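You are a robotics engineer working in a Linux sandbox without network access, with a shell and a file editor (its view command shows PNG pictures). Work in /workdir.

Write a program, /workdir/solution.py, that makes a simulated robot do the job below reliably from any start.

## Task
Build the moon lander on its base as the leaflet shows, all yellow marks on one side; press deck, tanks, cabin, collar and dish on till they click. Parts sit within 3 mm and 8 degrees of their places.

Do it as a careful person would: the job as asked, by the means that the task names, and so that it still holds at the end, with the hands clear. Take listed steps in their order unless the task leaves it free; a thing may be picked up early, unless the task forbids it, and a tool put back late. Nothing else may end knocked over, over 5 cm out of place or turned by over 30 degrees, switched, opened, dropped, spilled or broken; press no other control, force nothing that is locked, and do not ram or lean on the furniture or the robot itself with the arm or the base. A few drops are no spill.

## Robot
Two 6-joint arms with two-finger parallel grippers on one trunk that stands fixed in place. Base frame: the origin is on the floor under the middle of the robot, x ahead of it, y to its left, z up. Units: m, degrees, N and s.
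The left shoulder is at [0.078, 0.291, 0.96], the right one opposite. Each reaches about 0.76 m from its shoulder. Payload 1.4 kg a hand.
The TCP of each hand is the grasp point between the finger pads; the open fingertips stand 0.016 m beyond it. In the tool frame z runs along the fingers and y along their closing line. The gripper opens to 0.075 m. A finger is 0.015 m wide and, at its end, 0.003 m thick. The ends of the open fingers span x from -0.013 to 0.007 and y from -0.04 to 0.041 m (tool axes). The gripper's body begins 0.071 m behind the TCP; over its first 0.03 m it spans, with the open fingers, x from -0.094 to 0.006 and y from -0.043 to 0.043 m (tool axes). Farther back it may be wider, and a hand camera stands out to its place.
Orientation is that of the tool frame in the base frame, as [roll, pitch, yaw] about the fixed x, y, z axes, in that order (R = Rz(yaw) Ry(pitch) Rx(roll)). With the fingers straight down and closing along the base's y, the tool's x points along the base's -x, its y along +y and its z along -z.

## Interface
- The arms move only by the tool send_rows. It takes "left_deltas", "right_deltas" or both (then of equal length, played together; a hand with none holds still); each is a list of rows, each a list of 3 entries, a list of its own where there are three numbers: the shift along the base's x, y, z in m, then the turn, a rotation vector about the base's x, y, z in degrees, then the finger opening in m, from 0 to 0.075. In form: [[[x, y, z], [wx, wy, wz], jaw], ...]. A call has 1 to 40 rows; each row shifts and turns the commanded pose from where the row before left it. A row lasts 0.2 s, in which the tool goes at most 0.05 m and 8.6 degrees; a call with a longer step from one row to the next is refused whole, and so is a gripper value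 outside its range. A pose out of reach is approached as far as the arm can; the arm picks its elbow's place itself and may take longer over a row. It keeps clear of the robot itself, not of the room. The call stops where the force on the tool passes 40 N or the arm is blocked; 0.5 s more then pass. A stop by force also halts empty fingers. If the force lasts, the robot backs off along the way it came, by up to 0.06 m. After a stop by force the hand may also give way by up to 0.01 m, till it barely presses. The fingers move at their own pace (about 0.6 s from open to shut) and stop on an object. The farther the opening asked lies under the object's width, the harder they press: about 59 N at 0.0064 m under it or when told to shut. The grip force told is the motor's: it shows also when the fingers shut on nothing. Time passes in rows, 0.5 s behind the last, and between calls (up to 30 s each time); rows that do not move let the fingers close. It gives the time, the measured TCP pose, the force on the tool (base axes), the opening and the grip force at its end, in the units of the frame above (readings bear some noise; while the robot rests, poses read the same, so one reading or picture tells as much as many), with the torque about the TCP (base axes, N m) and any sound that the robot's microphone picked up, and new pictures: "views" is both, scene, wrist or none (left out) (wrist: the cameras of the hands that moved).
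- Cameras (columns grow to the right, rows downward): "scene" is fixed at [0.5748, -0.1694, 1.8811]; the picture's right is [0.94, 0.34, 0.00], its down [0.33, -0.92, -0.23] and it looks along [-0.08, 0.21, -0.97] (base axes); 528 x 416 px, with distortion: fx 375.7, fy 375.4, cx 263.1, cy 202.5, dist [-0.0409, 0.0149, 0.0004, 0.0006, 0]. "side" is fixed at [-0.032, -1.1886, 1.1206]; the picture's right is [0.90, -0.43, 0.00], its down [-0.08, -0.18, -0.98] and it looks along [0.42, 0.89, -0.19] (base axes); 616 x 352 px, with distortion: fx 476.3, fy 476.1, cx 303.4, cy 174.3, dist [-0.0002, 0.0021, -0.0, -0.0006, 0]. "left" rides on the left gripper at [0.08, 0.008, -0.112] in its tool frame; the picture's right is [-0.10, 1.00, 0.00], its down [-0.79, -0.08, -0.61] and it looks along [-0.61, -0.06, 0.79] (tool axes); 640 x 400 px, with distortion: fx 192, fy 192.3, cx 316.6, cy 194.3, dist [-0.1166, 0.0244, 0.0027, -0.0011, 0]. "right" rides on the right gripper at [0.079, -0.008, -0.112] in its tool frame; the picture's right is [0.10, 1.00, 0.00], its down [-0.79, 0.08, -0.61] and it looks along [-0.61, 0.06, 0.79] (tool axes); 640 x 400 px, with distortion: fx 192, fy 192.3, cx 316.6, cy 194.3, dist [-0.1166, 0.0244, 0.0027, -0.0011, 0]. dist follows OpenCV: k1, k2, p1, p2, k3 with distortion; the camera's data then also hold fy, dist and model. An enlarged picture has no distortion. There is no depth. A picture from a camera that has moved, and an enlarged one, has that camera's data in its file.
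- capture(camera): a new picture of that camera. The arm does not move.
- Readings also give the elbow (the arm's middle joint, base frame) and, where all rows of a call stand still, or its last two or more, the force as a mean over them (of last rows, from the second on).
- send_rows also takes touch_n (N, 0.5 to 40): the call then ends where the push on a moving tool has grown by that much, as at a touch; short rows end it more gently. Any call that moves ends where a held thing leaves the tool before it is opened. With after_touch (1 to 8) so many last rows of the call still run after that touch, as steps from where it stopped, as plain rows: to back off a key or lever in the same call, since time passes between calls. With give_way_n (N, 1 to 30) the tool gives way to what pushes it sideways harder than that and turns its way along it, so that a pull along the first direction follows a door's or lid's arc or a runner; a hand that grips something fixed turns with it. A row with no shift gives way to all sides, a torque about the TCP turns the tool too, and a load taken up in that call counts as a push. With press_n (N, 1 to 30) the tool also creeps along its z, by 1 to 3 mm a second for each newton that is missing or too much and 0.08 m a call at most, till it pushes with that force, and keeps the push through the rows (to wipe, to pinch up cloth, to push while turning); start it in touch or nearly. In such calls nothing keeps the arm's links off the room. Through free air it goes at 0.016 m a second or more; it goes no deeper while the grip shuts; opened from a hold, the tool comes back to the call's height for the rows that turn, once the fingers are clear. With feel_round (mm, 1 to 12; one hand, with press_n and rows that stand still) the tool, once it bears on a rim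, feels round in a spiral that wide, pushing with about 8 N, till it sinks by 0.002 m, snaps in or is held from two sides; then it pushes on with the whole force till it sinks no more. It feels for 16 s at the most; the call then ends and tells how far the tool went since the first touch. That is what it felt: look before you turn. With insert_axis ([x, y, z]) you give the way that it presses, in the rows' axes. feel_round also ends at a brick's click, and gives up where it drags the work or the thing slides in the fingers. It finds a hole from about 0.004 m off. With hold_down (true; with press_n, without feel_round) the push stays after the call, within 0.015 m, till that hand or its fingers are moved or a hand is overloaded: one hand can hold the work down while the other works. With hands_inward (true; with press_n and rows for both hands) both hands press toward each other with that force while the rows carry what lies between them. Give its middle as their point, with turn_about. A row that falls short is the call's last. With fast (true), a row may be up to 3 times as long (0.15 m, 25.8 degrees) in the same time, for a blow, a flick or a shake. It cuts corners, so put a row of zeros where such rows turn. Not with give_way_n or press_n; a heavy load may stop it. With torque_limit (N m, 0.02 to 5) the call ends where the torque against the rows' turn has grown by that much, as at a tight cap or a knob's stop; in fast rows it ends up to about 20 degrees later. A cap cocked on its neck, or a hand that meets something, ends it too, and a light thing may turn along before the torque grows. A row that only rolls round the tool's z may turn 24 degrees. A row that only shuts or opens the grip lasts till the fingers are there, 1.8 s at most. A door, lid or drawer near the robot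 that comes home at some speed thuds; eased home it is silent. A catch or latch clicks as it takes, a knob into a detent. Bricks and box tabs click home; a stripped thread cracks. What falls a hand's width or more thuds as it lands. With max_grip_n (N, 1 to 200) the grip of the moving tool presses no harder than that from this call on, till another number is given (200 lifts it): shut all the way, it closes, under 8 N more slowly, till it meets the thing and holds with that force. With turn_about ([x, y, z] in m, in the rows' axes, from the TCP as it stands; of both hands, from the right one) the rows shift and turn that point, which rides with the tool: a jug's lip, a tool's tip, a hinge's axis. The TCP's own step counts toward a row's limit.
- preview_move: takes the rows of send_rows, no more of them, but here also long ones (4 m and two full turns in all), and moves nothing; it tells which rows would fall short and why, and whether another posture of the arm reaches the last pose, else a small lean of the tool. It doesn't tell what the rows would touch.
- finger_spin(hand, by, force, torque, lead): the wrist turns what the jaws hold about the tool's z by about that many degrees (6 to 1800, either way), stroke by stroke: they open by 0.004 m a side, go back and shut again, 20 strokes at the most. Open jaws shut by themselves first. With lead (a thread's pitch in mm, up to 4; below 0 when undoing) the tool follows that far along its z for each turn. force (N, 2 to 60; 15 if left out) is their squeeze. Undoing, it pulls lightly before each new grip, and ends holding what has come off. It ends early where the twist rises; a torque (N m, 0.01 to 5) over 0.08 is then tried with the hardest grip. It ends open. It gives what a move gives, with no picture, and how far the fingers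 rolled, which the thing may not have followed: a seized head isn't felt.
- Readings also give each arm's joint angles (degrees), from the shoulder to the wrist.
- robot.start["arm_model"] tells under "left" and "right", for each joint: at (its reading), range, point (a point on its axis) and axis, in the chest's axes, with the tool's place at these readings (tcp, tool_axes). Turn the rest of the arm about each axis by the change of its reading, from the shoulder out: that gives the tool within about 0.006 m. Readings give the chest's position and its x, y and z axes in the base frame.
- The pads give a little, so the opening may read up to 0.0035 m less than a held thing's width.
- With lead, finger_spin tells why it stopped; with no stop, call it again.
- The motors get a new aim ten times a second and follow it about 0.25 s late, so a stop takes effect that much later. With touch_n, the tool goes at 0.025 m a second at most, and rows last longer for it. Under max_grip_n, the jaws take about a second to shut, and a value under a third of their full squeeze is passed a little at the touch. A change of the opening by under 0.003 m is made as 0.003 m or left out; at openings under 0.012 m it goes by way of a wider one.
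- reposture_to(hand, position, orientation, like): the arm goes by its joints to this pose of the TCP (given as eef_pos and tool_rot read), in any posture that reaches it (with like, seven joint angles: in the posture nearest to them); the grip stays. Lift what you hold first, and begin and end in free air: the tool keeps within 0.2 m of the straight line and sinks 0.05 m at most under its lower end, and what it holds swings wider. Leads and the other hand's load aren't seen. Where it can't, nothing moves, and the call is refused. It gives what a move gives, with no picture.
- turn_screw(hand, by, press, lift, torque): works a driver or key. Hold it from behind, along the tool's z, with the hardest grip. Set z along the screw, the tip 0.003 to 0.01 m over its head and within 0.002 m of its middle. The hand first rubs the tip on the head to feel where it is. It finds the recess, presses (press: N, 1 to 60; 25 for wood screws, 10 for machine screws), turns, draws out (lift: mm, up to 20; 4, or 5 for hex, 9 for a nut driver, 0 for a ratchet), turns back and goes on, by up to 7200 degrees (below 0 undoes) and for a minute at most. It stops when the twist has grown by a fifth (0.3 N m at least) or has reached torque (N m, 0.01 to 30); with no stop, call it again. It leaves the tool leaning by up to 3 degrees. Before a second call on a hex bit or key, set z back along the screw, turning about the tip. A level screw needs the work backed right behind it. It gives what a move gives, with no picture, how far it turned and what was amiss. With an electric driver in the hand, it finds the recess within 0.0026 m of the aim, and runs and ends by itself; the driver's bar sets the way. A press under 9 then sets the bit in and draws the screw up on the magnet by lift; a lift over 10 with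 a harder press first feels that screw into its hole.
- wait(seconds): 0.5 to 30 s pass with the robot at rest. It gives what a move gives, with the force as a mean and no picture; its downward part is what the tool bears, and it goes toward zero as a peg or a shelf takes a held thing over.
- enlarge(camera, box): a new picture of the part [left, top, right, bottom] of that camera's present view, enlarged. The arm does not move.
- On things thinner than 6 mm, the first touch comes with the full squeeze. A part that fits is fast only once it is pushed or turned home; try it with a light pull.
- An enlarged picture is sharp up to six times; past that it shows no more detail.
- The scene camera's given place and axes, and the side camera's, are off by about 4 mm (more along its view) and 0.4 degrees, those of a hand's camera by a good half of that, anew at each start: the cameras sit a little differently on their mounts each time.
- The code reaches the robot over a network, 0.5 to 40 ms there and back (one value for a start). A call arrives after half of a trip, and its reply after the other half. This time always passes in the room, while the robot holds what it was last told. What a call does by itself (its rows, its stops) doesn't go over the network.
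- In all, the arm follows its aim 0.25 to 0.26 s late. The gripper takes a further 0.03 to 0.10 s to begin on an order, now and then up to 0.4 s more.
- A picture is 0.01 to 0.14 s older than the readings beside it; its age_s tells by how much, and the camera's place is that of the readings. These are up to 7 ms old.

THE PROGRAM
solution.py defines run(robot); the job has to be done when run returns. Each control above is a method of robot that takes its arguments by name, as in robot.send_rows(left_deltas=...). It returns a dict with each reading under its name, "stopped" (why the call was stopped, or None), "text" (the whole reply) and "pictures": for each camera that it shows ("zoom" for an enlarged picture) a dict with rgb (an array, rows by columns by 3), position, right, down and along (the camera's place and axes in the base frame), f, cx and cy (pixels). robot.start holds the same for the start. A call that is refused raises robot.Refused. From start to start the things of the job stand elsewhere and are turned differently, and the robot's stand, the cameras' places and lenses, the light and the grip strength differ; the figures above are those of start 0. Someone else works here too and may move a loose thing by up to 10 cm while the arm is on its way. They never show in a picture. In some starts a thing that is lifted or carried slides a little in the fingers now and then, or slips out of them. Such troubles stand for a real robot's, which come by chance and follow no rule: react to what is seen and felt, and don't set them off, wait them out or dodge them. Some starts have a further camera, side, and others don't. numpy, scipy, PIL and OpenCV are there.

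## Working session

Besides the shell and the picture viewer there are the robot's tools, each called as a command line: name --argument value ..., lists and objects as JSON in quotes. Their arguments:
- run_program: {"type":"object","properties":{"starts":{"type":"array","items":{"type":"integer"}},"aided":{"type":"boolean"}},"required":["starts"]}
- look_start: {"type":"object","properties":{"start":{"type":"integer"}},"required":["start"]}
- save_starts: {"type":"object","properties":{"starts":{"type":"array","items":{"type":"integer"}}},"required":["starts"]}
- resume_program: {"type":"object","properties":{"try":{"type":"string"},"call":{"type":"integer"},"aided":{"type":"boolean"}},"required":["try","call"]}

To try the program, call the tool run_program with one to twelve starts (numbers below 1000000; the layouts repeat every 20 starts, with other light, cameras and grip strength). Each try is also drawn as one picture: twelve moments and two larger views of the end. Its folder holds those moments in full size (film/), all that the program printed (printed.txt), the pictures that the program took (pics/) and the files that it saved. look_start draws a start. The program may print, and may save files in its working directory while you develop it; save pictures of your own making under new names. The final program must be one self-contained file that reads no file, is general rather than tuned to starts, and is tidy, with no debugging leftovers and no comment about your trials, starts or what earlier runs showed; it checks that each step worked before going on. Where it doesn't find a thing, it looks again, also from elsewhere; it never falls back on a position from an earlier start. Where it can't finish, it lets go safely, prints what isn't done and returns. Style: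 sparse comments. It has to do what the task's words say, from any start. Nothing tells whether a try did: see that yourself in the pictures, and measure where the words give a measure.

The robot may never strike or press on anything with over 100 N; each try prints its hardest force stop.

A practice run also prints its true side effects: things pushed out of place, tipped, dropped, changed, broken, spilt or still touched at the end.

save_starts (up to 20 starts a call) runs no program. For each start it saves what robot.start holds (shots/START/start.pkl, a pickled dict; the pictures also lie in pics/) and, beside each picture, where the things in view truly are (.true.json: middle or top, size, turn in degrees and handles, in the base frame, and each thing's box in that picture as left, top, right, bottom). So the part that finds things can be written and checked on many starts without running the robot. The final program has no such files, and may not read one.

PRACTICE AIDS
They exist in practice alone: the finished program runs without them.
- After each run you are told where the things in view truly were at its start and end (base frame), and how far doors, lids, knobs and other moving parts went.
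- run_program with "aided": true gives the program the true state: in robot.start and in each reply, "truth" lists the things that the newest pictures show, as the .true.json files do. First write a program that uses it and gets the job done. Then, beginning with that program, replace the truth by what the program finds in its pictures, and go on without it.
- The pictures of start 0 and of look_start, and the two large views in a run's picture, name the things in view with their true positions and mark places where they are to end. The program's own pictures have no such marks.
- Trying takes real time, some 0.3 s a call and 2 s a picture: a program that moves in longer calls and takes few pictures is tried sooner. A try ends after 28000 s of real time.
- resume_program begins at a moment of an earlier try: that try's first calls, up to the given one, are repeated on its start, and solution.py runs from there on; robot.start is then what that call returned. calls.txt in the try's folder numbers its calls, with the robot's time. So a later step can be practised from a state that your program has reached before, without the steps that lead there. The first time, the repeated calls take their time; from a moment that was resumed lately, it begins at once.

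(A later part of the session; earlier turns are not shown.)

```bash
cd /workdir; cat src/c_parts.py src/d_view.py
```

```text
# ---------------------------------------------------------------- the hand and its grips, in tool axes

FINGER = line((16, -4.7, 2.9, 0), (-10.6, -29.7, 7.5, 0.8), (-36, -58, 18, 3.1), (-47, -80, 22, 4), (-59, -94, 22, 4.5))
PAD = np.array([-1, 0, 10]) * MM
WIDEST = 0.075


def finger_shape(side):
    s = Shape()
    rings = [line((6.7, 0, z), (6.7, side * thick, z), (back, side * thick, z), (back, side * recess, z))[::side]
             for z, back, thick, recess in FINGER]
    for upper, lower in zip(rings[1:], rings):
        s.loft("dark", upper, lower, creases=False)
    return s.finish()


def palm_shape():
    s = Shape(5.0)
    s.block("dark", 52, 48, -88, -56, x=-44)
    s.lathe("dark", (36, -230), (36, -88), n=8, x=-44)
    return s.finish()


def camera_shape():
    s = Shape(5.0)
    s.block("dark", 44, 6, -131, -119, x=36)
    s.block("dark", 13, 21, -137, -111, x=89)
    return s.finish()


def hand_balls():
    """Balls that fill the hand: centre, radius and the side to which each moves with the opening."""
    balls, z = [], 14.6
    while z > -52:
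        back, thick = (np.interp(-z, -FINGER[:, 0], FINGER[:, k]) for k in (1, 2))
        r = thick / 2
        for x, side in itertools.product(np.linspace(back + r, 6.7 - r, int((6.7 - back) / (1.9 * r)) + 2), (-1, 1)):
            balls.append((x, side * r, z, r, side))
        z -= 1.6 * r
    balls += [(x, y, -70, 17, 0) for x in (-82, -56, -31, -6) for y in (-33, -11, 11, 33)]
    balls += [(-90, 11 * side, -54, 7, side) for side in (-1, 1)]
    balls += [(x, 0, -125, 9, 0) for x in (0, 20, 40, 60)] + [(89, y, -124, 17, 0) for y in (-8, 8)]
    balls += [(-44, 0, -110, 34, 0), (-44, 0, -170, 56, 0)]
    balls = np.array(balls)
    return balls[:, :3] * MM, balls[:, 3] * MM, balls[:, 4]


FINGERS, PALM, CAMERA = {side: finger_shape(side) for side in (-1, 1)}, palm_shape(), camera_shape()
BALLS, RADII, SIDES = hand_balls()


def hand_shapes(T, opening):
    return [(shape, T @ frame(p=side * opening / 2 * EY)) for side, shape in FINGERS.items()] + [(PALM, T), (CAMERA, T)]


def hand_at(T, opening, some=slice(None)):
    """Centres of the hand's balls for tool poses T."""
    local = BALLS[some] + np.asarray(opening)[..., None, None] / 2 * SIDES[some, None] * EY
    return local @ np.swapaxes(T[..., :3, :3], -1, -2) + T[..., None, :3, 3]


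@dataclass
class Grip:
    """The tool's pose in a part's axes; a firm grip is one with which the part can be fitted."""
    T: np.ndarray
    width: float
    cost: float = 0.0
    firm: bool = True


def leaning(closing, down, lean):
    return turn(closing, -lean) @ np.stack([np.cross(closing, down), closing, down], 1)


LEANS = (-30, -20, -10, 0, 8, 16, 23, 29, 35, 40, 45, 50)
STEEP = (-135, -120, -105, -90, -75, -62, -52, -44, -37, 58, 68, 79, 90, 105, 120, 135)


def grips_from_above(width, headings, floors, leans=LEANS, cost=0.0, back=0.0):
    """Grips across the part's axis with the fingertips down to each floor; higher floors cost more."""
    grips = []
    for spin, (k, floor), lean in itertools.product(headings, enumerate(floors), leans):
        R = leaning(turn(EZ, spin) @ EY, -EZ, lean)
        tips = (line((6.7, 0, 16), (-4.7, 0, 16)) * MM - PAD) @ R[2]
        T = frame(R, turn(EZ, spin) @ [-back * MM, 0, floor * MM - tips.min()] - R @ PAD)
        grips.append(Grip(T, width * MM, cost + 0.4 * k + min(((lean - 15) / 45) ** 2, 2), abs(lean) < 60))
    return grips


def grips_around(centre, closing, down, width, leans, cost=0.0, firm=False):
    """Grips at a point, with the hand either way round."""
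    grips = []
    for side, lean in itertools.product((1, -1), leans):
        R = leaning(side * unit(closing), unit(down), lean)
        grips.append(Grip(frame(R, np.multiply(centre, MM) - R @ PAD), width * MM, cost + ((lean - 10) / 45) ** 2, firm))
    return grips


def leg_grips():
    strut = unit(ANKLE - KNEE)
    grips = grips_from_above(15.7, (0, 180), (3,))
    grips += grips_from_above(20.2, (45, 135, 225, 315), (3,), LEANS[6:], 1.5)
    grips += grips_from_above(15.7, (90, 270), (7,), LEANS[8:], 2.0, 3.4)
    grips += grips_around((0, 1, 6.9), EZ, -EY, 13.75, (0, 15, 30, 42), 0.3)
    for (share, width), roll in itertools.product(((0.3, 5.9), (0.68, 4.1)), (0, 20, -20, 60, 120, 180, -60, -90, 90)):
        down = turn(strut, roll) @ -EY
        grips += grips_around(KNEE + share * (ANKLE - KNEE) - 1.5 * down, np.cross(down, strut), down, width,
                              (-15, 5, 25, 40) if abs(roll) <= 20 else (5, 30), 0.5 * (roll != 0))
    return grips


def wing_grips():
    grips = grips_from_above(17.8, (0, 180), (3,))
    grips += grips_from_above(21.8, (45, 135, 225, 315), (5,), LEANS[6:], 1.5, 2.5)
    grips += grips_from_above(15.8, (90, 270), (6,), LEANS[7:], 1.0, 3.5)
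    for side in (-1, 1):
        grips += grips_around((36, -13 * side, 1), EZ, (-0.4, side, 0), 2, (-15, 10), 1.5, True)
    return grips


# ---------------------------------------------------------------- parts and their places

@dataclass(eq=False)
class Kind:
    """A sort of part: the ways round it fits, what carries it, its seats there and the height of their peg."""
    name: str
    shape: Shape
    ways: int
    carrier: str
    seats: list
    peg: float
    clicks: bool
    grips: list
    rests: list = field(default_factory=lambda: [np.eye(3)])

    @property
    def round(self):
        return self.ways > 2

    @property
    def spins(self):
        return frame(turn(EZ, np.arange(self.ways) * 360 / self.ways))


def seat(z, out=0, spin=0):
    return frame(turn(EZ, spin)) @ frame(p=np.array([out, 0, z]) * MM)


def tank_kind(colour, spin):
    grips = grips_from_above(26.1, (0,), (4, 9, 13)) + grips_from_above(26.1, (0,), (5,), STEEP)
    grips += grips_around((0, 0, 14), EZ, EX, 28, (0,), 1.5)
    return Kind(colour + " tank", tank_shape(colour), 24, "deck", [seat(11.9, 40, spin + a) for a in (0, 180)],
                8 * MM, True, grips, [np.eye(3), turn(EY, 90)])


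MAT, BASE, RACK = mat_shape(), base_shape(), rack_shape()
KINDS = {kind.name: kind for kind in (
    Kind("rover", rover_shape(), 2, "base", [frame(turn(EZ, 90), (-0.077, 0, 0.016))], 5.4 * MM, False,
         grips_from_above(34, (90,), (4, 7)) + grips_from_above(16, (0,), (10.5,), cost=0.7)),
    Kind("bell", bell_shape(), 24, "base", [seat(24)], 49.7 * MM, False, grips_from_above(30.2, (0,), (24,))),
    Kind("deck", deck_shape(), 1, "base", [seat(58.3)], 15.4 * MM, True,
         grips_from_above(33.8, (0, 90, 180, 270), (22,))
         + grips_from_above(43.6, (45, 135, 225, 315), (22,), LEANS[5:], 2.0)),
    Kind("leg", leg_shape(), 1, "deck", [seat(12.1, 52, a) for a in (45, 135, 225, 315)], 9.6 * MM, False,
         leg_grips(), [turn(EX, 91.5)]),
    tank_kind("white", 0),
    tank_kind("orange", 90),
    Kind("cabin", cabin_shape(), 1, "deck", [seat(41.75)], 9.25 * MM, True,
         grips_from_above(54.2, [a for a in range(0, 360, 30) if a % 180], (8, 14), LEANS[2:])),
    Kind("wing", wing_shape(), 1, "cabin", [seat(4.76, 41.05, a) for a in (90, 270)], 11.2 * MM, False,
         wing_grips()),
    Kind("collar", collar_shape(), 24, "cabin", [seat(40)], 6.85 * MM, True, grips_from_above(28.2, (0,), (2.5,), LEANS + STEEP)),
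    Kind("dish", dish_shape(), 24, "collar", [seat(13.15)], 8.05 * MM, True, grips_from_above(38, (0,), (11,), LEANS + STEEP)))}
STEPS = (("rover", "bell"), ("deck",), ("leg",), ("white tank", "orange tank"), ("cabin",), ("wing",), ("collar",),
         ("dish",))


# ---------------------------------------------------------------- pictures and edge fitting

class View:
    """A picture with its camera; T takes camera axes (right, down, along) to the world."""

    def __init__(self, picture, T=None):
        self.rgb = picture["rgb"]
        self.size = np.array(self.rgb.shape[1::-1])
        self.f = np.array([picture["f"], picture.get("fy", picture["f"])], float)
        self.c = np.array([picture["cx"], picture["cy"]], float) - 0.5
        self.dist = np.array(picture.get("dist", np.zeros(5)), float)
        u, _, vt = np.linalg.svd(np.array([picture["right"], picture["down"], picture["along"]]).T)
        self.given = frame(u @ vt, picture["position"])
        self.T = self.given if T is None else T
        self.blurs, self.riders = {}, []

    @property
    def matrix(self):
        return np.array([[self.f[0], 0, self.c[0]], [0, self.f[1], self.c[1]], [0, 0, 1]])

    def around(self, points, border):
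        """The part of the view that holds the points."""
        uv = self.pixels(points)
        low = (uv.min(0) - border).clip(0, self.size - 16).astype(int)
        high = (uv.max(0) + border).clip(low + 16, self.size).astype(int)
        view = copy.copy(self)
        view.rgb, view.size, view.c, view.blurs = self.rgb[low[1]:high[1], low[0]:high[0]], high - low, self.c - low, {}
        return view

    def pixels(self, points):
        local = (points - self.T[:3, 3]) @ self.T[:3, :3]
        depth = np.maximum(local[..., 2], 1e-4)
        x, y = (local[..., 0] / depth).clip(-3, 3), (local[..., 1] / depth).clip(-3, 3)
        if self.dist.any():
            k1, k2, p1, p2, k3 = self.dist
            r2 = x * x + y * y
            gain = 1 + r2 * (k1 + r2 * (k2 + r2 * k3))
            x, y = x * gain + 2 * p1 * x * y + p2 * (r2 + 2 * x * x), y * gain + p1 * (r2 + 2 * y * y) + 2 * p2 * x * y
        return np.where(local[..., 2:] > 0.005, np.stack([x, y], -1) * self.f + self.c, -1e4)

    def rays(self, pixels):
        """Directions in the camera's own axes."""
        xy = (np.asarray(pixels, float).reshape(-1, 2) - self.c) / self.f
        if self.dist.any() and len(xy):
            xy = cv2.undistortPointsIter(xy[:, None], np.eye(3), self.dist, None, None,
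                                         (cv2.TERM_CRITERIA_COUNT, 20, 0))[:, 0]
        return unit(np.c_[xy, np.ones(len(xy))])

    def on_plane(self, pixels, z):
        rays = self.rays(pixels) @ self.T[:3, :3].T
        return self.T[:3, 3] + rays * (z - self.T[2, 3]) / np.minimum(rays[:, 2:], -1e-3)

    def inside(self, pixels, border=4):
        return np.all((pixels >= border) & (pixels <= self.size - 1 - border), -1)

    def blurred(self, sigma):
        if sigma not in self.blurs:
            self.blurs[sigma] = cv2.GaussianBlur(np.log(self.rgb.astype(np.float32) + 20), (0, 0), sigma)
        return self.blurs[sigma]

    def grain(self, sigma):
        """Direction of the edges at each pixel as a doubled angle, of length 1 where they are clear."""
        if ("grain", sigma) not in self.blurs:
            if sigma:
                grain = cv2.GaussianBlur(self.grain(0), (0, 0), sigma)
            else:
                gx, gy = (cv2.Sobel(self.blurred(0.8), -1, *d, scale=1 / 4) for d in ((1, 0), (0, 1)))
                xx, xy, yy = (gx * gx).sum(2), (gx * gy).sum(2), (gy * gy).sum(2)
                grain = np.dstack([xx - yy, 2 * xy]) / (xx + yy + 0.15 ** 2)[..., None]
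            self.blurs["grain", sigma] = grain
        return self.blurs["grain", sigma]


def take_picture(robot, camera, lens, points=None, margin=0.01):
    """The camera's whole view, or an enlarged one that holds the points; lens tells where they lie in it."""
    if points is None:
        return View(robot("capture", camera=camera)["pictures"][camera])
    uv = lens.pixels(points).clip(0, lens.size)
    border = margin * lens.f[0] / norm(points.mean(0) - lens.T[:3, 3])
    half = np.clip(((np.ptp(uv, axis=0) / 2 + border) / lens.size).max(), 1 / 12, 0.45) * lens.size
    middle = ((uv.min(0) + uv.max(0)) / 2).clip(half, lens.size - half)
    box = [int(round(v)) for v in np.r_[middle - half, middle + half]]
    return View(robot("enlarge", camera=camera, box=box)["pictures"]["zoom"])


def sample(image, pixels):
    flat = np.ascontiguousarray(pixels, np.float32).reshape(-1, 2)
    rows = np.pad(flat, ((0, -len(flat) % 1024 or 1024), (0, 0))).reshape(-1, 1024, 2)
    values = cv2.remap(image, rows, None, cv2.INTER_LINEAR, borderMode=cv2.BORDER_REPLICATE)
    return values.reshape((-1,) + image.shape[2:])[:len(flat)].reshape(pixels.shape[:-1] + image.shape[2:])


def visible_edges(view, shape, T, others=(), spacing=4.0):
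    """Indices, pixels and picture normals of the shape's edge points that the view should show."""
    eye = apply(inv(T), view.T[:3, 3])
    look = unit(eye - shape.points)
    a, b = np.sum(look * shape.face_a, 1), np.sum(look * shape.face_b, 1)
    k = np.flatnonzero((a * b < 0) | ((shape.kind > 0) & (np.minimum(a, b) > 0.04)))
    uv = view.pixels(apply(T, shape.points[k]))
    along = view.pixels(apply(T, shape.points[k] + 0.1 * shape.spans[k])) - uv
    keep = view.inside(uv) & (shape.lot[k] * spacing < 10 * norm(along))
    k, uv, along = k[keep], uv[keep], unit(along[keep])
    keep = ~shape.hides(eye, shape.points[k] + 0.2 * MM * look[k], -0.02 * MM)
    for other, U, grow in [*others, *((other, view.T @ U, grow) for other, U, grow in view.riders)]:
        live = np.flatnonzero(keep)
        back = inv(U)
        keep[live] = ~other.hides(apply(back, view.T[:3, 3]), apply(back @ T, shape.points[k[live]]), grow)
    return k[keep], uv[keep], along[keep] @ [[0, 1], [-1, 0]]


def edge_profiles(view, uv, normal, ridge, reach):
    """Edge strength, from 0 to 1, at steps across each edge point."""
    step = 1 if reach <= 12 else 2
    offsets = np.arange(-np.ceil(reach / step) - 2, np.ceil(reach / step) + 3) * step
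    across = uv[:, None] + offsets[:, None] * normal[:, None]
    aside = 1.5 * step * normal[:, None] @ [[0, 1], [-1, 0]]
    image = view.blurred(0.8 * step)
    left, right = sample(image, across - aside), sample(image, across + aside)
    tone = (left + right + sample(image, across)) / 3
    slope = norm(tone[:, 3:-1] - tone[:, 1:-3])
    slope = np.maximum(slope - 0.5 * norm(left - right)[:, 2:-2], 0) / 0.12
    grey = tone.mean(2)
    crest = (grey[:, 2:-2] - np.maximum(grey[:, :-4], grey[:, 4:]) / 2 - (grey[:, :-4] + grey[:, 4:]) / 4) / 0.025
    strength = np.where(ridge[:, None], np.maximum(crest, 0), slope) * view.inside(across[:, 2:-2], 2)
    return offsets[2:-2], strength


@dataclass
class Matches:
    """Edge points of a shape, each with the plane through the camera on which the picture shows it."""
    view: View
    index: np.ndarray
    points: np.ndarray
    planes: np.ndarray
    weight: np.ndarray
    expected: int

    def residual(self, T, camera):
        """Misses in pixels, and their change with a twist of the shape and of the camera."""
        P = apply(T, self.points)
        offset = P - camera[:3, 3]
        m = self.planes @ camera[:3, :3].T * (self.view.f[0] / norm(offset))[:, None]
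        return np.sum(m * offset, 1), np.c_[m, np.cross(P - T[:3, 3], m)], -np.c_[m, np.cross(offset, m)]


def match_edges(view, shape, T, reach, others=(), spacing=4.0, seen=None):
    k, uv, normal = seen or visible_edges(view, shape, T, others, spacing)
    offsets, strength = edge_profiles(view, uv, normal, shape.kind[k] == Shape.RIDGE, reach + 1)
    mid = strength[:, 1:-1]
    peak = (mid >= strength[:, :-2]) & (mid > strength[:, 2:]) & (mid > 0.3)
    merit = peak * mid / (1 + mid) * np.exp(-(offsets[1:-1] / reach) ** 2)
    found = np.flatnonzero(merit.max(1, initial=0) > 0)
    best = merit[found].argmax(1) + 1
    a, b, c = (strength[found, best + i] for i in (-1, 0, 1))
    shift = offsets[best] + (offsets[1] - offsets[0]) * 0.5 * (a - c) / (a - 2 * b + c)
    at = uv[found] + shift[:, None] * normal[found]
    planes = unit(np.cross(view.rays(at), view.rays(at + normal[found] @ [[0, 1], [-1, 0]])))
    return Matches(view, k[found], shape.points[k[found]], planes, b * b / (1 + b * b), len(k))


def soft(residual, scale):
    return 1 / (1 + (residual / scale) ** 2) ** 2


@dataclass
class Sight:
    """A shape in a view. With a pose of its own it stays there, and the camera is what is sought."""
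    view: View
    shape: Shape
    others: list = field(default_factory=list)
    T: np.ndarray = None
    spacing: float = 4.0

    def place(self, X):
        if self.T is None:
            return X
        self.view.T = X
        return self.T

    def edges(self, X):
        return visible_edges(self.view, self.shape, self.place(X), self.others, self.spacing)

    def matches(self, X, reach, seen=None):
        return match_edges(self.view, self.shape, self.place(X), reach, seen=seen or self.edges(X))

    def residual(self, matches, X):
        r, by_shape, by_camera = matches.residual(self.place(X), self.view.T)
        return r, by_shape if self.T is None else by_camera

    def flow(self, X, count):
        """Some edge points, their directions, and how they move in the picture with a twist."""
        k, uv, normal = self.edges(X)
        keep = np.flatnonzero(self.shape.kind[k] != Shape.RIDGE)
        keep = keep[np.linspace(0, len(keep) - 1, min(count, len(keep))).astype(int)]
        P, uv, (nx, ny) = apply(self.place(X), self.shape.points[k[keep]]), uv[keep], normal[keep].T
        moves = np.concatenate([np.broadcast_to(np.eye(3)[:, None], (3,) + P.shape),
                                np.cross(np.eye(3)[:, None], P - X[:3, 3])]) * (1e-4 if self.T is None else -1e-4)
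        return uv, np.stack([nx * nx - ny * ny, 2 * nx * ny], 1), (self.view.pixels(P + moves) - uv) / 1e-4


def spread(shift, degrees):
    return np.diag(np.r_[np.broadcast_to(shift, 3) * MM, np.radians(np.broadcast_to(degrees, 3))])


def hinged(T, pivot, shift, degrees):
    """The spread of a pose T that may shift along, and turn about, the axes of a pivot."""
    R = pivot[:3, :3]
    return np.block([[R, np.cross(R.T, T[:3, 3] - pivot[:3, 3]).T], [0 * R, R]]) @ spread(shift, degrees)


def search(sights, X, root, keep=3):
    """The poses near X, within the spread root, at which the edges agree best with the pictures."""
    rng = np.random.default_rng(0)
    flows = [(s.view,) + s.flow(X, 160) for s in sights]
    flows = [(view, uv, way, np.tensordot(root.T, flow, 1)) for view, uv, way, flow in flows if len(uv) > 5]
    if not flows:
        return [X]
    gain = np.sqrt(max((flow ** 2).sum((0, 2)).mean() for *_, flow in flows))
    tries = rng.normal(size=(2000, root.shape[1])) * rng.uniform(0.3, 1.5, (2000, 1))
    for blur in [b for b in (8, 4, 2) if b < gain / 2.5] + [1]:
        for _ in range(2):
            merit = sum(np.einsum("tpc,pc->t", sample(view.grain(blur), uv + np.tensordot(tries, flow, 1)), way)
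                        for view, uv, way, flow in flows)
            merit = merit / max(merit.max(), 1e-6) - 0.008 * (tries ** 2).sum(1)
            best = tries[np.argsort(-merit)[:40]]
            step = rng.normal(size=(15,) + best.shape) * min(1.2 * blur / gain, 0.5) * rng.uniform(0.3, 2, (15, 40, 1))
            tries = np.vstack([best, (best + step).reshape(-1, best.shape[1])])
    chosen = []
    for t in best:
        if len(chosen) < keep and all(max(norm(np.tensordot(t - u, f[3], 1)).mean() for f in flows) > 3 for u in chosen):
            chosen.append(t)
    return [nudged(X, root @ t) for t in chosen]


@dataclass
class Fit:
    T: np.ndarray
    score: float
    count: int
    cov: np.ndarray
    strain: float


def refine(sights, X, prior, root, reaches=(6, 3, 2)):
    """Moves X till the edges lie on those of the pictures; root spans what may differ from the prior pose."""
    back = np.linalg.pinv(root)
    H = np.eye(root.shape[1])
    for reach in reaches:
        matches = [s.matches(X, reach) for s in sights]
        for _ in range(4):
            z = back @ between(prior, X)
            H, g = np.eye(len(z)), z.copy()
            for s, m in zip(sights, matches):
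                r, J = s.residual(m, X)
                J, w = J @ root, m.weight * soft(r, 0.6 * reach) * 0.5
                H, g = H + (J.T * w) @ J, g + (J.T * w) @ r
            X = nudged(prior, root @ (z - np.linalg.solve(H, g)))
    good = sum((m.weight * soft(s.residual(m, X)[0], 2.0)).sum() for s, m in zip(sights, matches))
    count = sum(m.expected for m in matches)
    z = back @ between(prior, X)
    return Fit(X, good / max(count, 30), count, root @ np.linalg.inv(H) @ root.T, float(z @ z))


def fit(sights, prior, root, keep=3):
    fits = [refine(sights, X, prior, root) for X in search(sights, prior, root, keep)]
    best = max(fits, key=lambda f: f.score - 0.002 * f.strain)
    for s in sights:
        s.place(best.T)
    log_fit(sights, prior, root, best)  #DEV
    return best
```

```bash
cd /workdir; cat src/e_arm.py src/f_world.py
```

```text
# ---------------------------------------------------------------- arms; joint angles in degrees

LOW, HIGH = np.array([-148, -88, 20, -88, 2, -118.0]), np.array([173, 118, 175, 88, 178, 118.0])
STIFFNESS = np.radians([80, 80, 80, 10, 10, 10])
WRIST, FLANGE = np.array([0.044, 0, 0.1662]), turn(EY, 90)
PARK = np.array([-65, 0, 90, 75, 90, 0.0])
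SLOP = spread(1.0, 0.25)


class Hitch(Exception):
    """A step did not go as planned."""


class Stop(Hitch):
    """An arm did not get to the end of its rows."""


class Controls:
    """Calls the robot's controls and counts the clicks that it hears."""

    def __init__(self, robot):
        self.robot, self.start, self.clicks = robot, robot.start, 0

    def __call__(self, control, **arguments):
        try:
            reply = getattr(self.robot, control)(**arguments)
        except self.robot.Refused as refusal:
            raise Hitch(f"{control} was refused: {refusal}") from None
        self.clicks += bool(re.search(r"heard:.*(snap|click)", reply["text"]))
        log_reply(control, reply)  #DEV
        return reply


def shoulder(side):
    return np.array([0.06, -0.3 * side, 0.9601])


def chain(side, q):
    """The tool's pose, and each joint's axis with a point on it."""
    yaw, upper = turn(EZ, side * q[..., 0]), q[..., 1]
    fore = upper + q[..., 2] - 90
    links = [yaw] + [yaw @ turn(EY, a) for a in (upper, fore, fore + q[..., 3])]
    points = [np.broadcast_to(shoulder(side), yaw.shape[:-1])]
    for R, link in zip(links, ((0.02, 0, 0), (0, 0, 0.264), (0.245, 0, 0.06), (0.074, 0, 0))):
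        points.append(points[-1] + R @ link)
    wrist = links[3] @ turn(EZ, -side * (q[..., 4] - 90))
    R = wrist @ turn(EX, side * q[..., 5]) @ FLANGE
    axes = [side * yaw @ EZ] + [yaw @ EY] * 3 + [-side * links[3] @ EZ, side * wrist @ EX]
    return frame(R, points[-1] + R @ WRIST), np.stack(axes, -2), np.stack(points + points[-1:], -2)


def posture(side, T):
    """Joint angles for tool poses; not a number where they are out of reach."""
    R = T[..., :3, :3]
    wrist = T[..., :3, 3] - R @ WRIST - shoulder(side)
    yaw = np.degrees(np.arctan2(wrist[..., 1], wrist[..., 0]))
    M = turn(EZ, -yaw) @ R @ FLANGE.T
    pitch = np.arctan2(-M[..., 2, 0], M[..., 0, 0])
    x, z = norm(wrist[..., :2]) - 0.02 - 0.074 * np.cos(pitch), wrist[..., 2] + 0.074 * np.sin(pitch)
    cosine = (x * x + z * z + 0.264 ** 2 - 0.245 ** 2 - 0.06 ** 2) / (2 * np.hypot(x, z) * 0.264)
    upper = np.pi / 2 - np.arctan2(z, x) - np.arccos(np.where(abs(cosine) < 1, cosine, np.nan))
    fore = np.arctan2(0.06, 0.245) - np.arctan2(z - 0.264 * np.cos(upper), x - 0.264 * np.sin(upper))
    bend, roll = np.arcsin(M[..., 1, 0].clip(-1, 1)), np.arctan2(-M[..., 1, 2], M[..., 1, 1])
    q = np.degrees([upper, fore - upper + np.pi / 2, pitch - fore, np.pi / 2 - side * bend, side * roll])
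    return np.moveaxis(np.concatenate([[side * yaw], q]), 0, -1)


def leverage(side, q, point):
    """How a point on the tool shifts, and how the tool turns, with one degree of each joint."""
    _, axes, points = chain(side, q)
    return np.radians(np.swapaxes(np.concatenate([np.cross(axes, point[..., None, :] - points), axes], -1), -1, -2))


def windup(side, q, point, force):
    """How far the joints must be aimed past q for the tool to push with a force at a point."""
    return force @ np.degrees(leverage(side, q, point)[..., :3, :]) / STIFFNESS


def weights(q):
    """The measure in which the arm's own weight bends each joint."""
    upper, fore, hand = np.radians([q[..., 1], q[..., 1] + q[..., 2] - 90, q[..., 1:4].sum(-1) - 90])
    wrist = np.sin(hand) * np.cos(np.radians(q[..., 4]))
    return np.stack([0 * upper, np.sin(upper) - 0.6, np.cos(fore) - 0.9, np.cos(hand), wrist, 0 * upper], -1)


class Arm:
    """One arm with its camera. It learns from pictures how its true pose differs from its readings."""

    def __init__(self, robot, name):
        self.robot, self.name, self.side = robot, name, 1 if name == "right" else -1
        self.q, self.play, self.slack = None, np.zeros(6), np.zeros(6)
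        self.read(robot.start)
        self.aim, self.jaw = self.q, WIDEST
        self.lens = View(robot.start["pictures"][name])
        self.mount = self.given_mount = inv(chain(self.side, self.q)[0]) @ self.lens.given
        # Joint zeros, sag, shift of the shoulder and turn of the tool.
        self.errors, self.trim = np.zeros(18), np.eye(4)
        self.doubt = np.diag(np.r_[[1, 1.5, 1.5, 2.5, 2, 2], [0, 1, 1, 1, 0.7, 0], [0.01] * 3, [0.005] * 3] ** 2)
        self.seen_at = self.q
        self.drag = np.outer([-1, 1], [0.42, 1.4, 1.0, 0.9, 0.6, 0.5])
        self.part = self.grip = None

    def read(self, reply):
        R = Rotation.from_euler("xyz", reply[self.name + "_tool_rot"], degrees=True).as_matrix()
        self.note(posture(self.side, frame(R, reply[self.name + "_eef_pos"])))
        self.width, self.force = reply[self.name + "_grip_width"], np.array(reply[self.name + "_contact_force"])

    def note(self, q):
        """Takes in new joint angles; a link trails its motor by the play of the gear."""
        if np.isfinite(q).all():
            if self.q is not None:
                self.play = (self.play + q - self.q).clip(-self.slack, self.slack)
            self.q = q

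    def bent(self, q):
        return self.errors[:6] + self.errors[6:12] * weights(q)

    def pose_at(self, q):
        T = chain(self.side, q + self.bent(q))[0]
        return self.trim @ shifted(T, self.errors[12:15]) @ frame(rot(self.errors[15:]))

    def joints_for(self, T):
        q = posture(self.side, shifted(inv(self.trim) @ T @ frame(rot(-self.errors[15:])), -self.errors[12:15]))
        return q - self.bent(q - self.errors[:6])

    @property
    def links(self):
        return self.q - self.play

    @property
    def pose(self):
        return self.pose_at(self.links)

    @property
    def load(self):
        """The pose of the part in the hand."""
        return self.pose @ inv(self.grip.T)

    def shapes(self):
        return hand_shapes(self.pose, self.width)

    def camera_change(self):
        """How the camera's pose changes with the errors."""
        T = self.pose
        camera = apply(T, self.mount[:3, 3])
        J = leverage(self.side, self.links + self.bent(self.q), camera - self.errors[12:15])
        tool = np.c_[np.cross(T[:3, :3].T, camera - T[:3, 3]), T[:3, :3].T].T
        return np.c_[J, J * weights(self.q), np.eye(6, 3), tool]

    def camera_spread(self):
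        """How far off the camera may be; the errors drift as the posture changes."""
        moved = min(abs(self.q - self.seen_at).max() / 30, 1)
        self.seen_at = self.q
        self.doubt = self.doubt + moved * np.diag(np.r_[[0.2] * 6, [0] * 6, [0.0006] * 3, [0.001] * 3] ** 2)
        change = self.camera_change()
        return np.linalg.cholesky(change @ self.doubt @ change.T + SLOP ** 2)

    def learn(self, camera, cov):
        """Takes in where the camera truly is. What the errors do not explain is kept as a trim."""
        self.trim, start, change = np.eye(4), self.errors, self.camera_change()
        gain = self.doubt @ change.T @ np.linalg.inv(change @ self.doubt @ change.T + cov + SLOP ** 2)
        for _ in range(2):
            self.errors = start + gain @ (between(self.pose @ self.mount, camera) + change @ (self.errors - start))
        self.doubt = self.doubt - gain @ change @ self.doubt
        self.trim = camera @ inv(self.pose @ self.mount)

    def picture(self, points=None, margin=0.01):
        """The whole view of the hand's camera, or a close view of some points."""
        self.lens.T = self.pose @ self.mount
        view = take_picture(self.robot, self.name, self.lens, points, margin)
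        self.note(posture(self.side, view.given @ inv(self.given_mount)))
        view.T = self.pose @ self.mount
        view.riders = [(shape, inv(view.T) @ T, grow * MM) for (shape, T), grow in zip(self.shapes(), (0.8, 0.8, 4))]
        return view

    def resume(self):
        """Aims the arm at where it stands, after its aim got lost."""
        T = chain(self.side, self.q)[0]
        angles = Rotation.from_matrix(T[:3, :3]).as_euler("xyz", degrees=True)
        self.aim = self.q
        with contextlib.suppress(Hitch):
            self.read(self.robot("reposture_to", hand=self.name, position=T[:3, 3].tolist(), orientation=angles.tolist()))

    def send(self, aims, jaw=None):
        """Plays one row for each aim, or more where a step is too long."""
        self.jaw = self.jaw if jaw is None else float(np.clip(jaw, 0, WIDEST))
        path = [self.aim]
        for aim in np.clip(aims, LOW - [0, 0, 4, 0, 0, 0] + 0.5, HIGH - 0.5):
            for count in itertools.count(1):
                part = np.linspace(path[-1], aim, count + 1)
                T = chain(self.side, part)[0]
                step = between(T[:-1], T[1:])
                if norm(step[:, :3]).max() < 0.042 and np.degrees(norm(step[:, 3:]).max()) < 8.2:
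                    path += list(part[1:])
                    break
        T = chain(self.side, np.array(path))[0]
        rows = [[step[:3].tolist(), np.degrees(step[3:]).tolist(), self.jaw] for step in between(T[:-1], T[1:])]
        for first in range(0, len(rows), 40):
            reply = self.robot("send_rows", **{self.name + "_deltas": rows[first:first + 40]})
            self.aim = path[min(first + 40, len(rows))]
            self.read(reply)
            if reply["stopped"] or "out of reach" in reply["text"]:
                self.resume()
                raise Stop(f"the {self.name} arm was stopped")

    def rest(self):
        """The aim at which no joint is drawn either way."""
        return self.q + self.drag.mean(0)

    def follow(self, path, jaw=None, hold=3):
        """Moves the links through postures, leading each motor by its friction and play, and lets up at the end."""
        path = np.vstack([self.links, path])
        steps, way, ways = np.diff(path, axis=0), np.zeros(6), []
        for step in steps:
            way = np.where(abs(step) > 0.03, np.sign(step), way)
            ways.append(way)
        ways = np.array(ways)
        motors = path[1:] + np.where(ways, ways * self.slack, self.play)
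        aims = motors + self.drag.mean(0) + ways * np.ptp(self.drag, axis=0) / 2
        before = self.q
        self.send([*aims, *[aims[-1]] * hold, motors[-1] + self.drag.mean(0)], jaw)
        travel = np.where(abs(steps).sum(0) > 1.5, 1, (self.q - before) * way)
        self.play = np.where(travel > 2 * self.slack, way * self.slack, self.play)
        for j in np.flatnonzero(way * hold):
            lag, k = aims[-1, j] - self.q[j], int(way[j] > 0)
            if travel[j] < 0.08:
                self.drag[k, j] += way[j] * (0.08 if j == 0 else 0.2)
            elif abs(lag - self.drag[k, j]) < 1.5 and (j < 3 or travel[j] == 1):
                self.drag[k, j] += (0.6 if j == 0 else 0.35) * (lag - self.drag[k, j])
        log_follow(self, before, way, aims[-1], motors[-1], len(aims), hold)  #DEV

    def straight(self, goal, step=0.01):
        """Postures along a straight line from the tool's pose to a goal."""
        T = self.pose
        twist = between(T, goal)
        count = int(max(norm(twist[:3]) / step, np.degrees(norm(twist[3:])) / 5)) + 1
        path = self.joints_for(nudged(T, twist * np.linspace(0, 1, count + 1)[1:, None]))
        if not np.isfinite(path).all():
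            raise Hitch(f"the {self.name} arm cannot reach")
        return path

    def trimmed(self, goal, point, slack=0.9):
        """A posture that takes a point of the tool to where it lies at the goal. The wrist sticks and slips,
        so where it is nearly right it stays, and the big joints make up for it."""
        q = self.joints_for(goal)
        if not np.isfinite(q).all():
            raise Hitch(f"the {self.name} arm cannot reach")
        q[3:] = np.where(abs(q - self.links) < slack, self.links, q)[3:]
        for _ in range(2):
            at = apply(self.pose_at(q), point)
            q[:3] += np.linalg.solve(leverage(self.side, q, at)[:3, :3], apply(goal, point) - at)
        return q

    def settle(self, goal, within, point=PAD, tries=4):
        for _ in range(tries):
            miss = between(self.pose @ frame(p=point), goal @ frame(p=point))
            log("  settle", np.round(miss[:3] / MM, 1), np.round(np.degrees(miss[3:]), 1))  #DEV
            if norm(miss[:3]) < within and np.degrees(norm(miss[3:])) < 2:
                return
            q = self.trimmed(goal, point)
            self.follow([np.where(abs(q - self.links) < 0.07, self.links, q)])

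    def set_jaw(self, opening):
        self.send([self.aim] * 2, opening)


# ---------------------------------------------------------------- the room

@dataclass(eq=False)
class Thing:
    """Something in the room. A part has a kind and, once it is fitted, the number of its seat."""
    shape: Shape
    T: np.ndarray
    kind: Kind = None
    seat: int = None

    @property
    def corners(self):
        return apply(self.T, self.shape.corners)

    @property
    def centre(self):
        return apply(self.T, self.shape.centre)


def box_thing(low, high, T=np.eye(4)):
    (x, y, _), (a, b, _) = np.add(high, low) / 2 / MM, np.subtract(high, low) / 2 / MM
    s = Shape(100.0)
    s.block("wood", a, b, low[2] / MM, high[2] / MM, x=x, y=y)
    return Thing(s.finish(), T)


def gaps(balls, radii, things, far):
    """The least gap between each set of balls and each thing, up to far."""
    sets, reach = balls.reshape(-1, len(radii), 3), radii[:, None] + far
    out = np.full((len(sets), len(things)), far)
    low, high = (sets - reach).min(1), (sets + reach).max(1)
    for k, thing in enumerate(things):
        corners = thing.corners
        a, b = corners.min(0), corners.max(0)
        rows = np.flatnonzero(((low < b) & (high > a)).all(1))
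        if len(rows):
            near = sets[rows]
            i, j = np.nonzero(((near > a - reach) & (near < b + reach)).all(2))
            np.minimum.at(out[:, k], rows[i], thing.shape.distance(apply(inv(thing.T), near[i, j])) - radii[j])
    return out.reshape(balls.shape[:-2] + (len(things),))


def crowding(T, opening, things, ways, least=0.0008, easy=0.006):
    """The cost of having the hand at each pose, and on its way there, among the things."""
    cost = np.zeros(len(T))
    for first in range(0, len(T), 150):
        some = slice(first, first + 150)
        balls = hand_at(T[some], opening[some])
        gap = gaps(balls[None] + ways[:, some, None], RADII, things, easy).min(0)
        cost[some] = np.where(gap < least, np.inf, 2 * (1 - gap / easy) ** 2).sum(1)
    return cost


class World:
    """What is known of the table: its fixtures, the parts, and what merely is in the way."""

    def __init__(self, mat, base, rack):
        self.mat, self.base, self.rack = mat, base, rack
        self.table = box_thing((-0.3, -1, -0.1), (1, 1, MAT.low[2]), mat.T)
        self.stand = box_thing((-0.2, -0.39, 0.7), (0.16, 0.39, 0.875))
        self.parts, self.clutter = [], []

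    @property
    def fixtures(self):
        return [thing for thing in (self.mat, self.base, self.rack) if thing]

    def things(self, *but):
        return [t for t in self.fixtures + self.parts + self.clutter + [self.table, self.stand] if t not in but]

    def loose(self, names=KINDS):
        return [part for part in self.parts if part.seat is None and part.kind.name in names]

    def fitted(self, names=KINDS):
        return [part for part in self.parts if part.seat is not None and part.kind.name in names]

    def carrier(self, kind):
        return self.base if kind.carrier == "base" else self.fitted([kind.carrier])[0]

    def seats(self, kind):
        """The poses of the free seats for a kind of part, by their numbers."""
        taken = [part.seat for part in self.fitted([kind.name])]
        return {k: self.carrier(kind).T @ T for k, T in enumerate(kind.seats) if k not in taken}

    def clearings(self, part, count=10):
        """Points of the mat, well apart, that have room for the part."""
        span = max(norm((part.shape.corners - part.shape.centre) @ R[:2].T).max() for R in part.kind.rests)
        inset = min(span + 0.004, 0.042)
        x, y = np.meshgrid(*(np.arange(inset - half, half - inset, 0.008) for half in MAT.high[:2]))
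        points = apply(self.mat.T, np.stack([x, y, 0 * x], -1).reshape(-1, 3))
        room = np.full(len(points), span + 0.05)
        for thing in self.things(part, self.mat, self.table, self.stand):
            outline = cv2.convexHull(thing.corners[:, :2].astype(np.float32))
            near = np.flatnonzero(norm((points - thing.centre)[:, :2]) < thing.shape.radius + room)
            room[near] = np.minimum(room[near], [-cv2.pointPolygonTest(outline, p, True) for p in points[near, :2]])
        merit, chosen = np.where(room > span + 0.005, room - 0.03 * points[:, 0], -np.inf), []
        while len(chosen) < count and np.isfinite(merit.max()):
            chosen.append(points[merit.argmax()])
            merit[norm(points - chosen[-1]) < 0.085] = -np.inf
        return chosen
```

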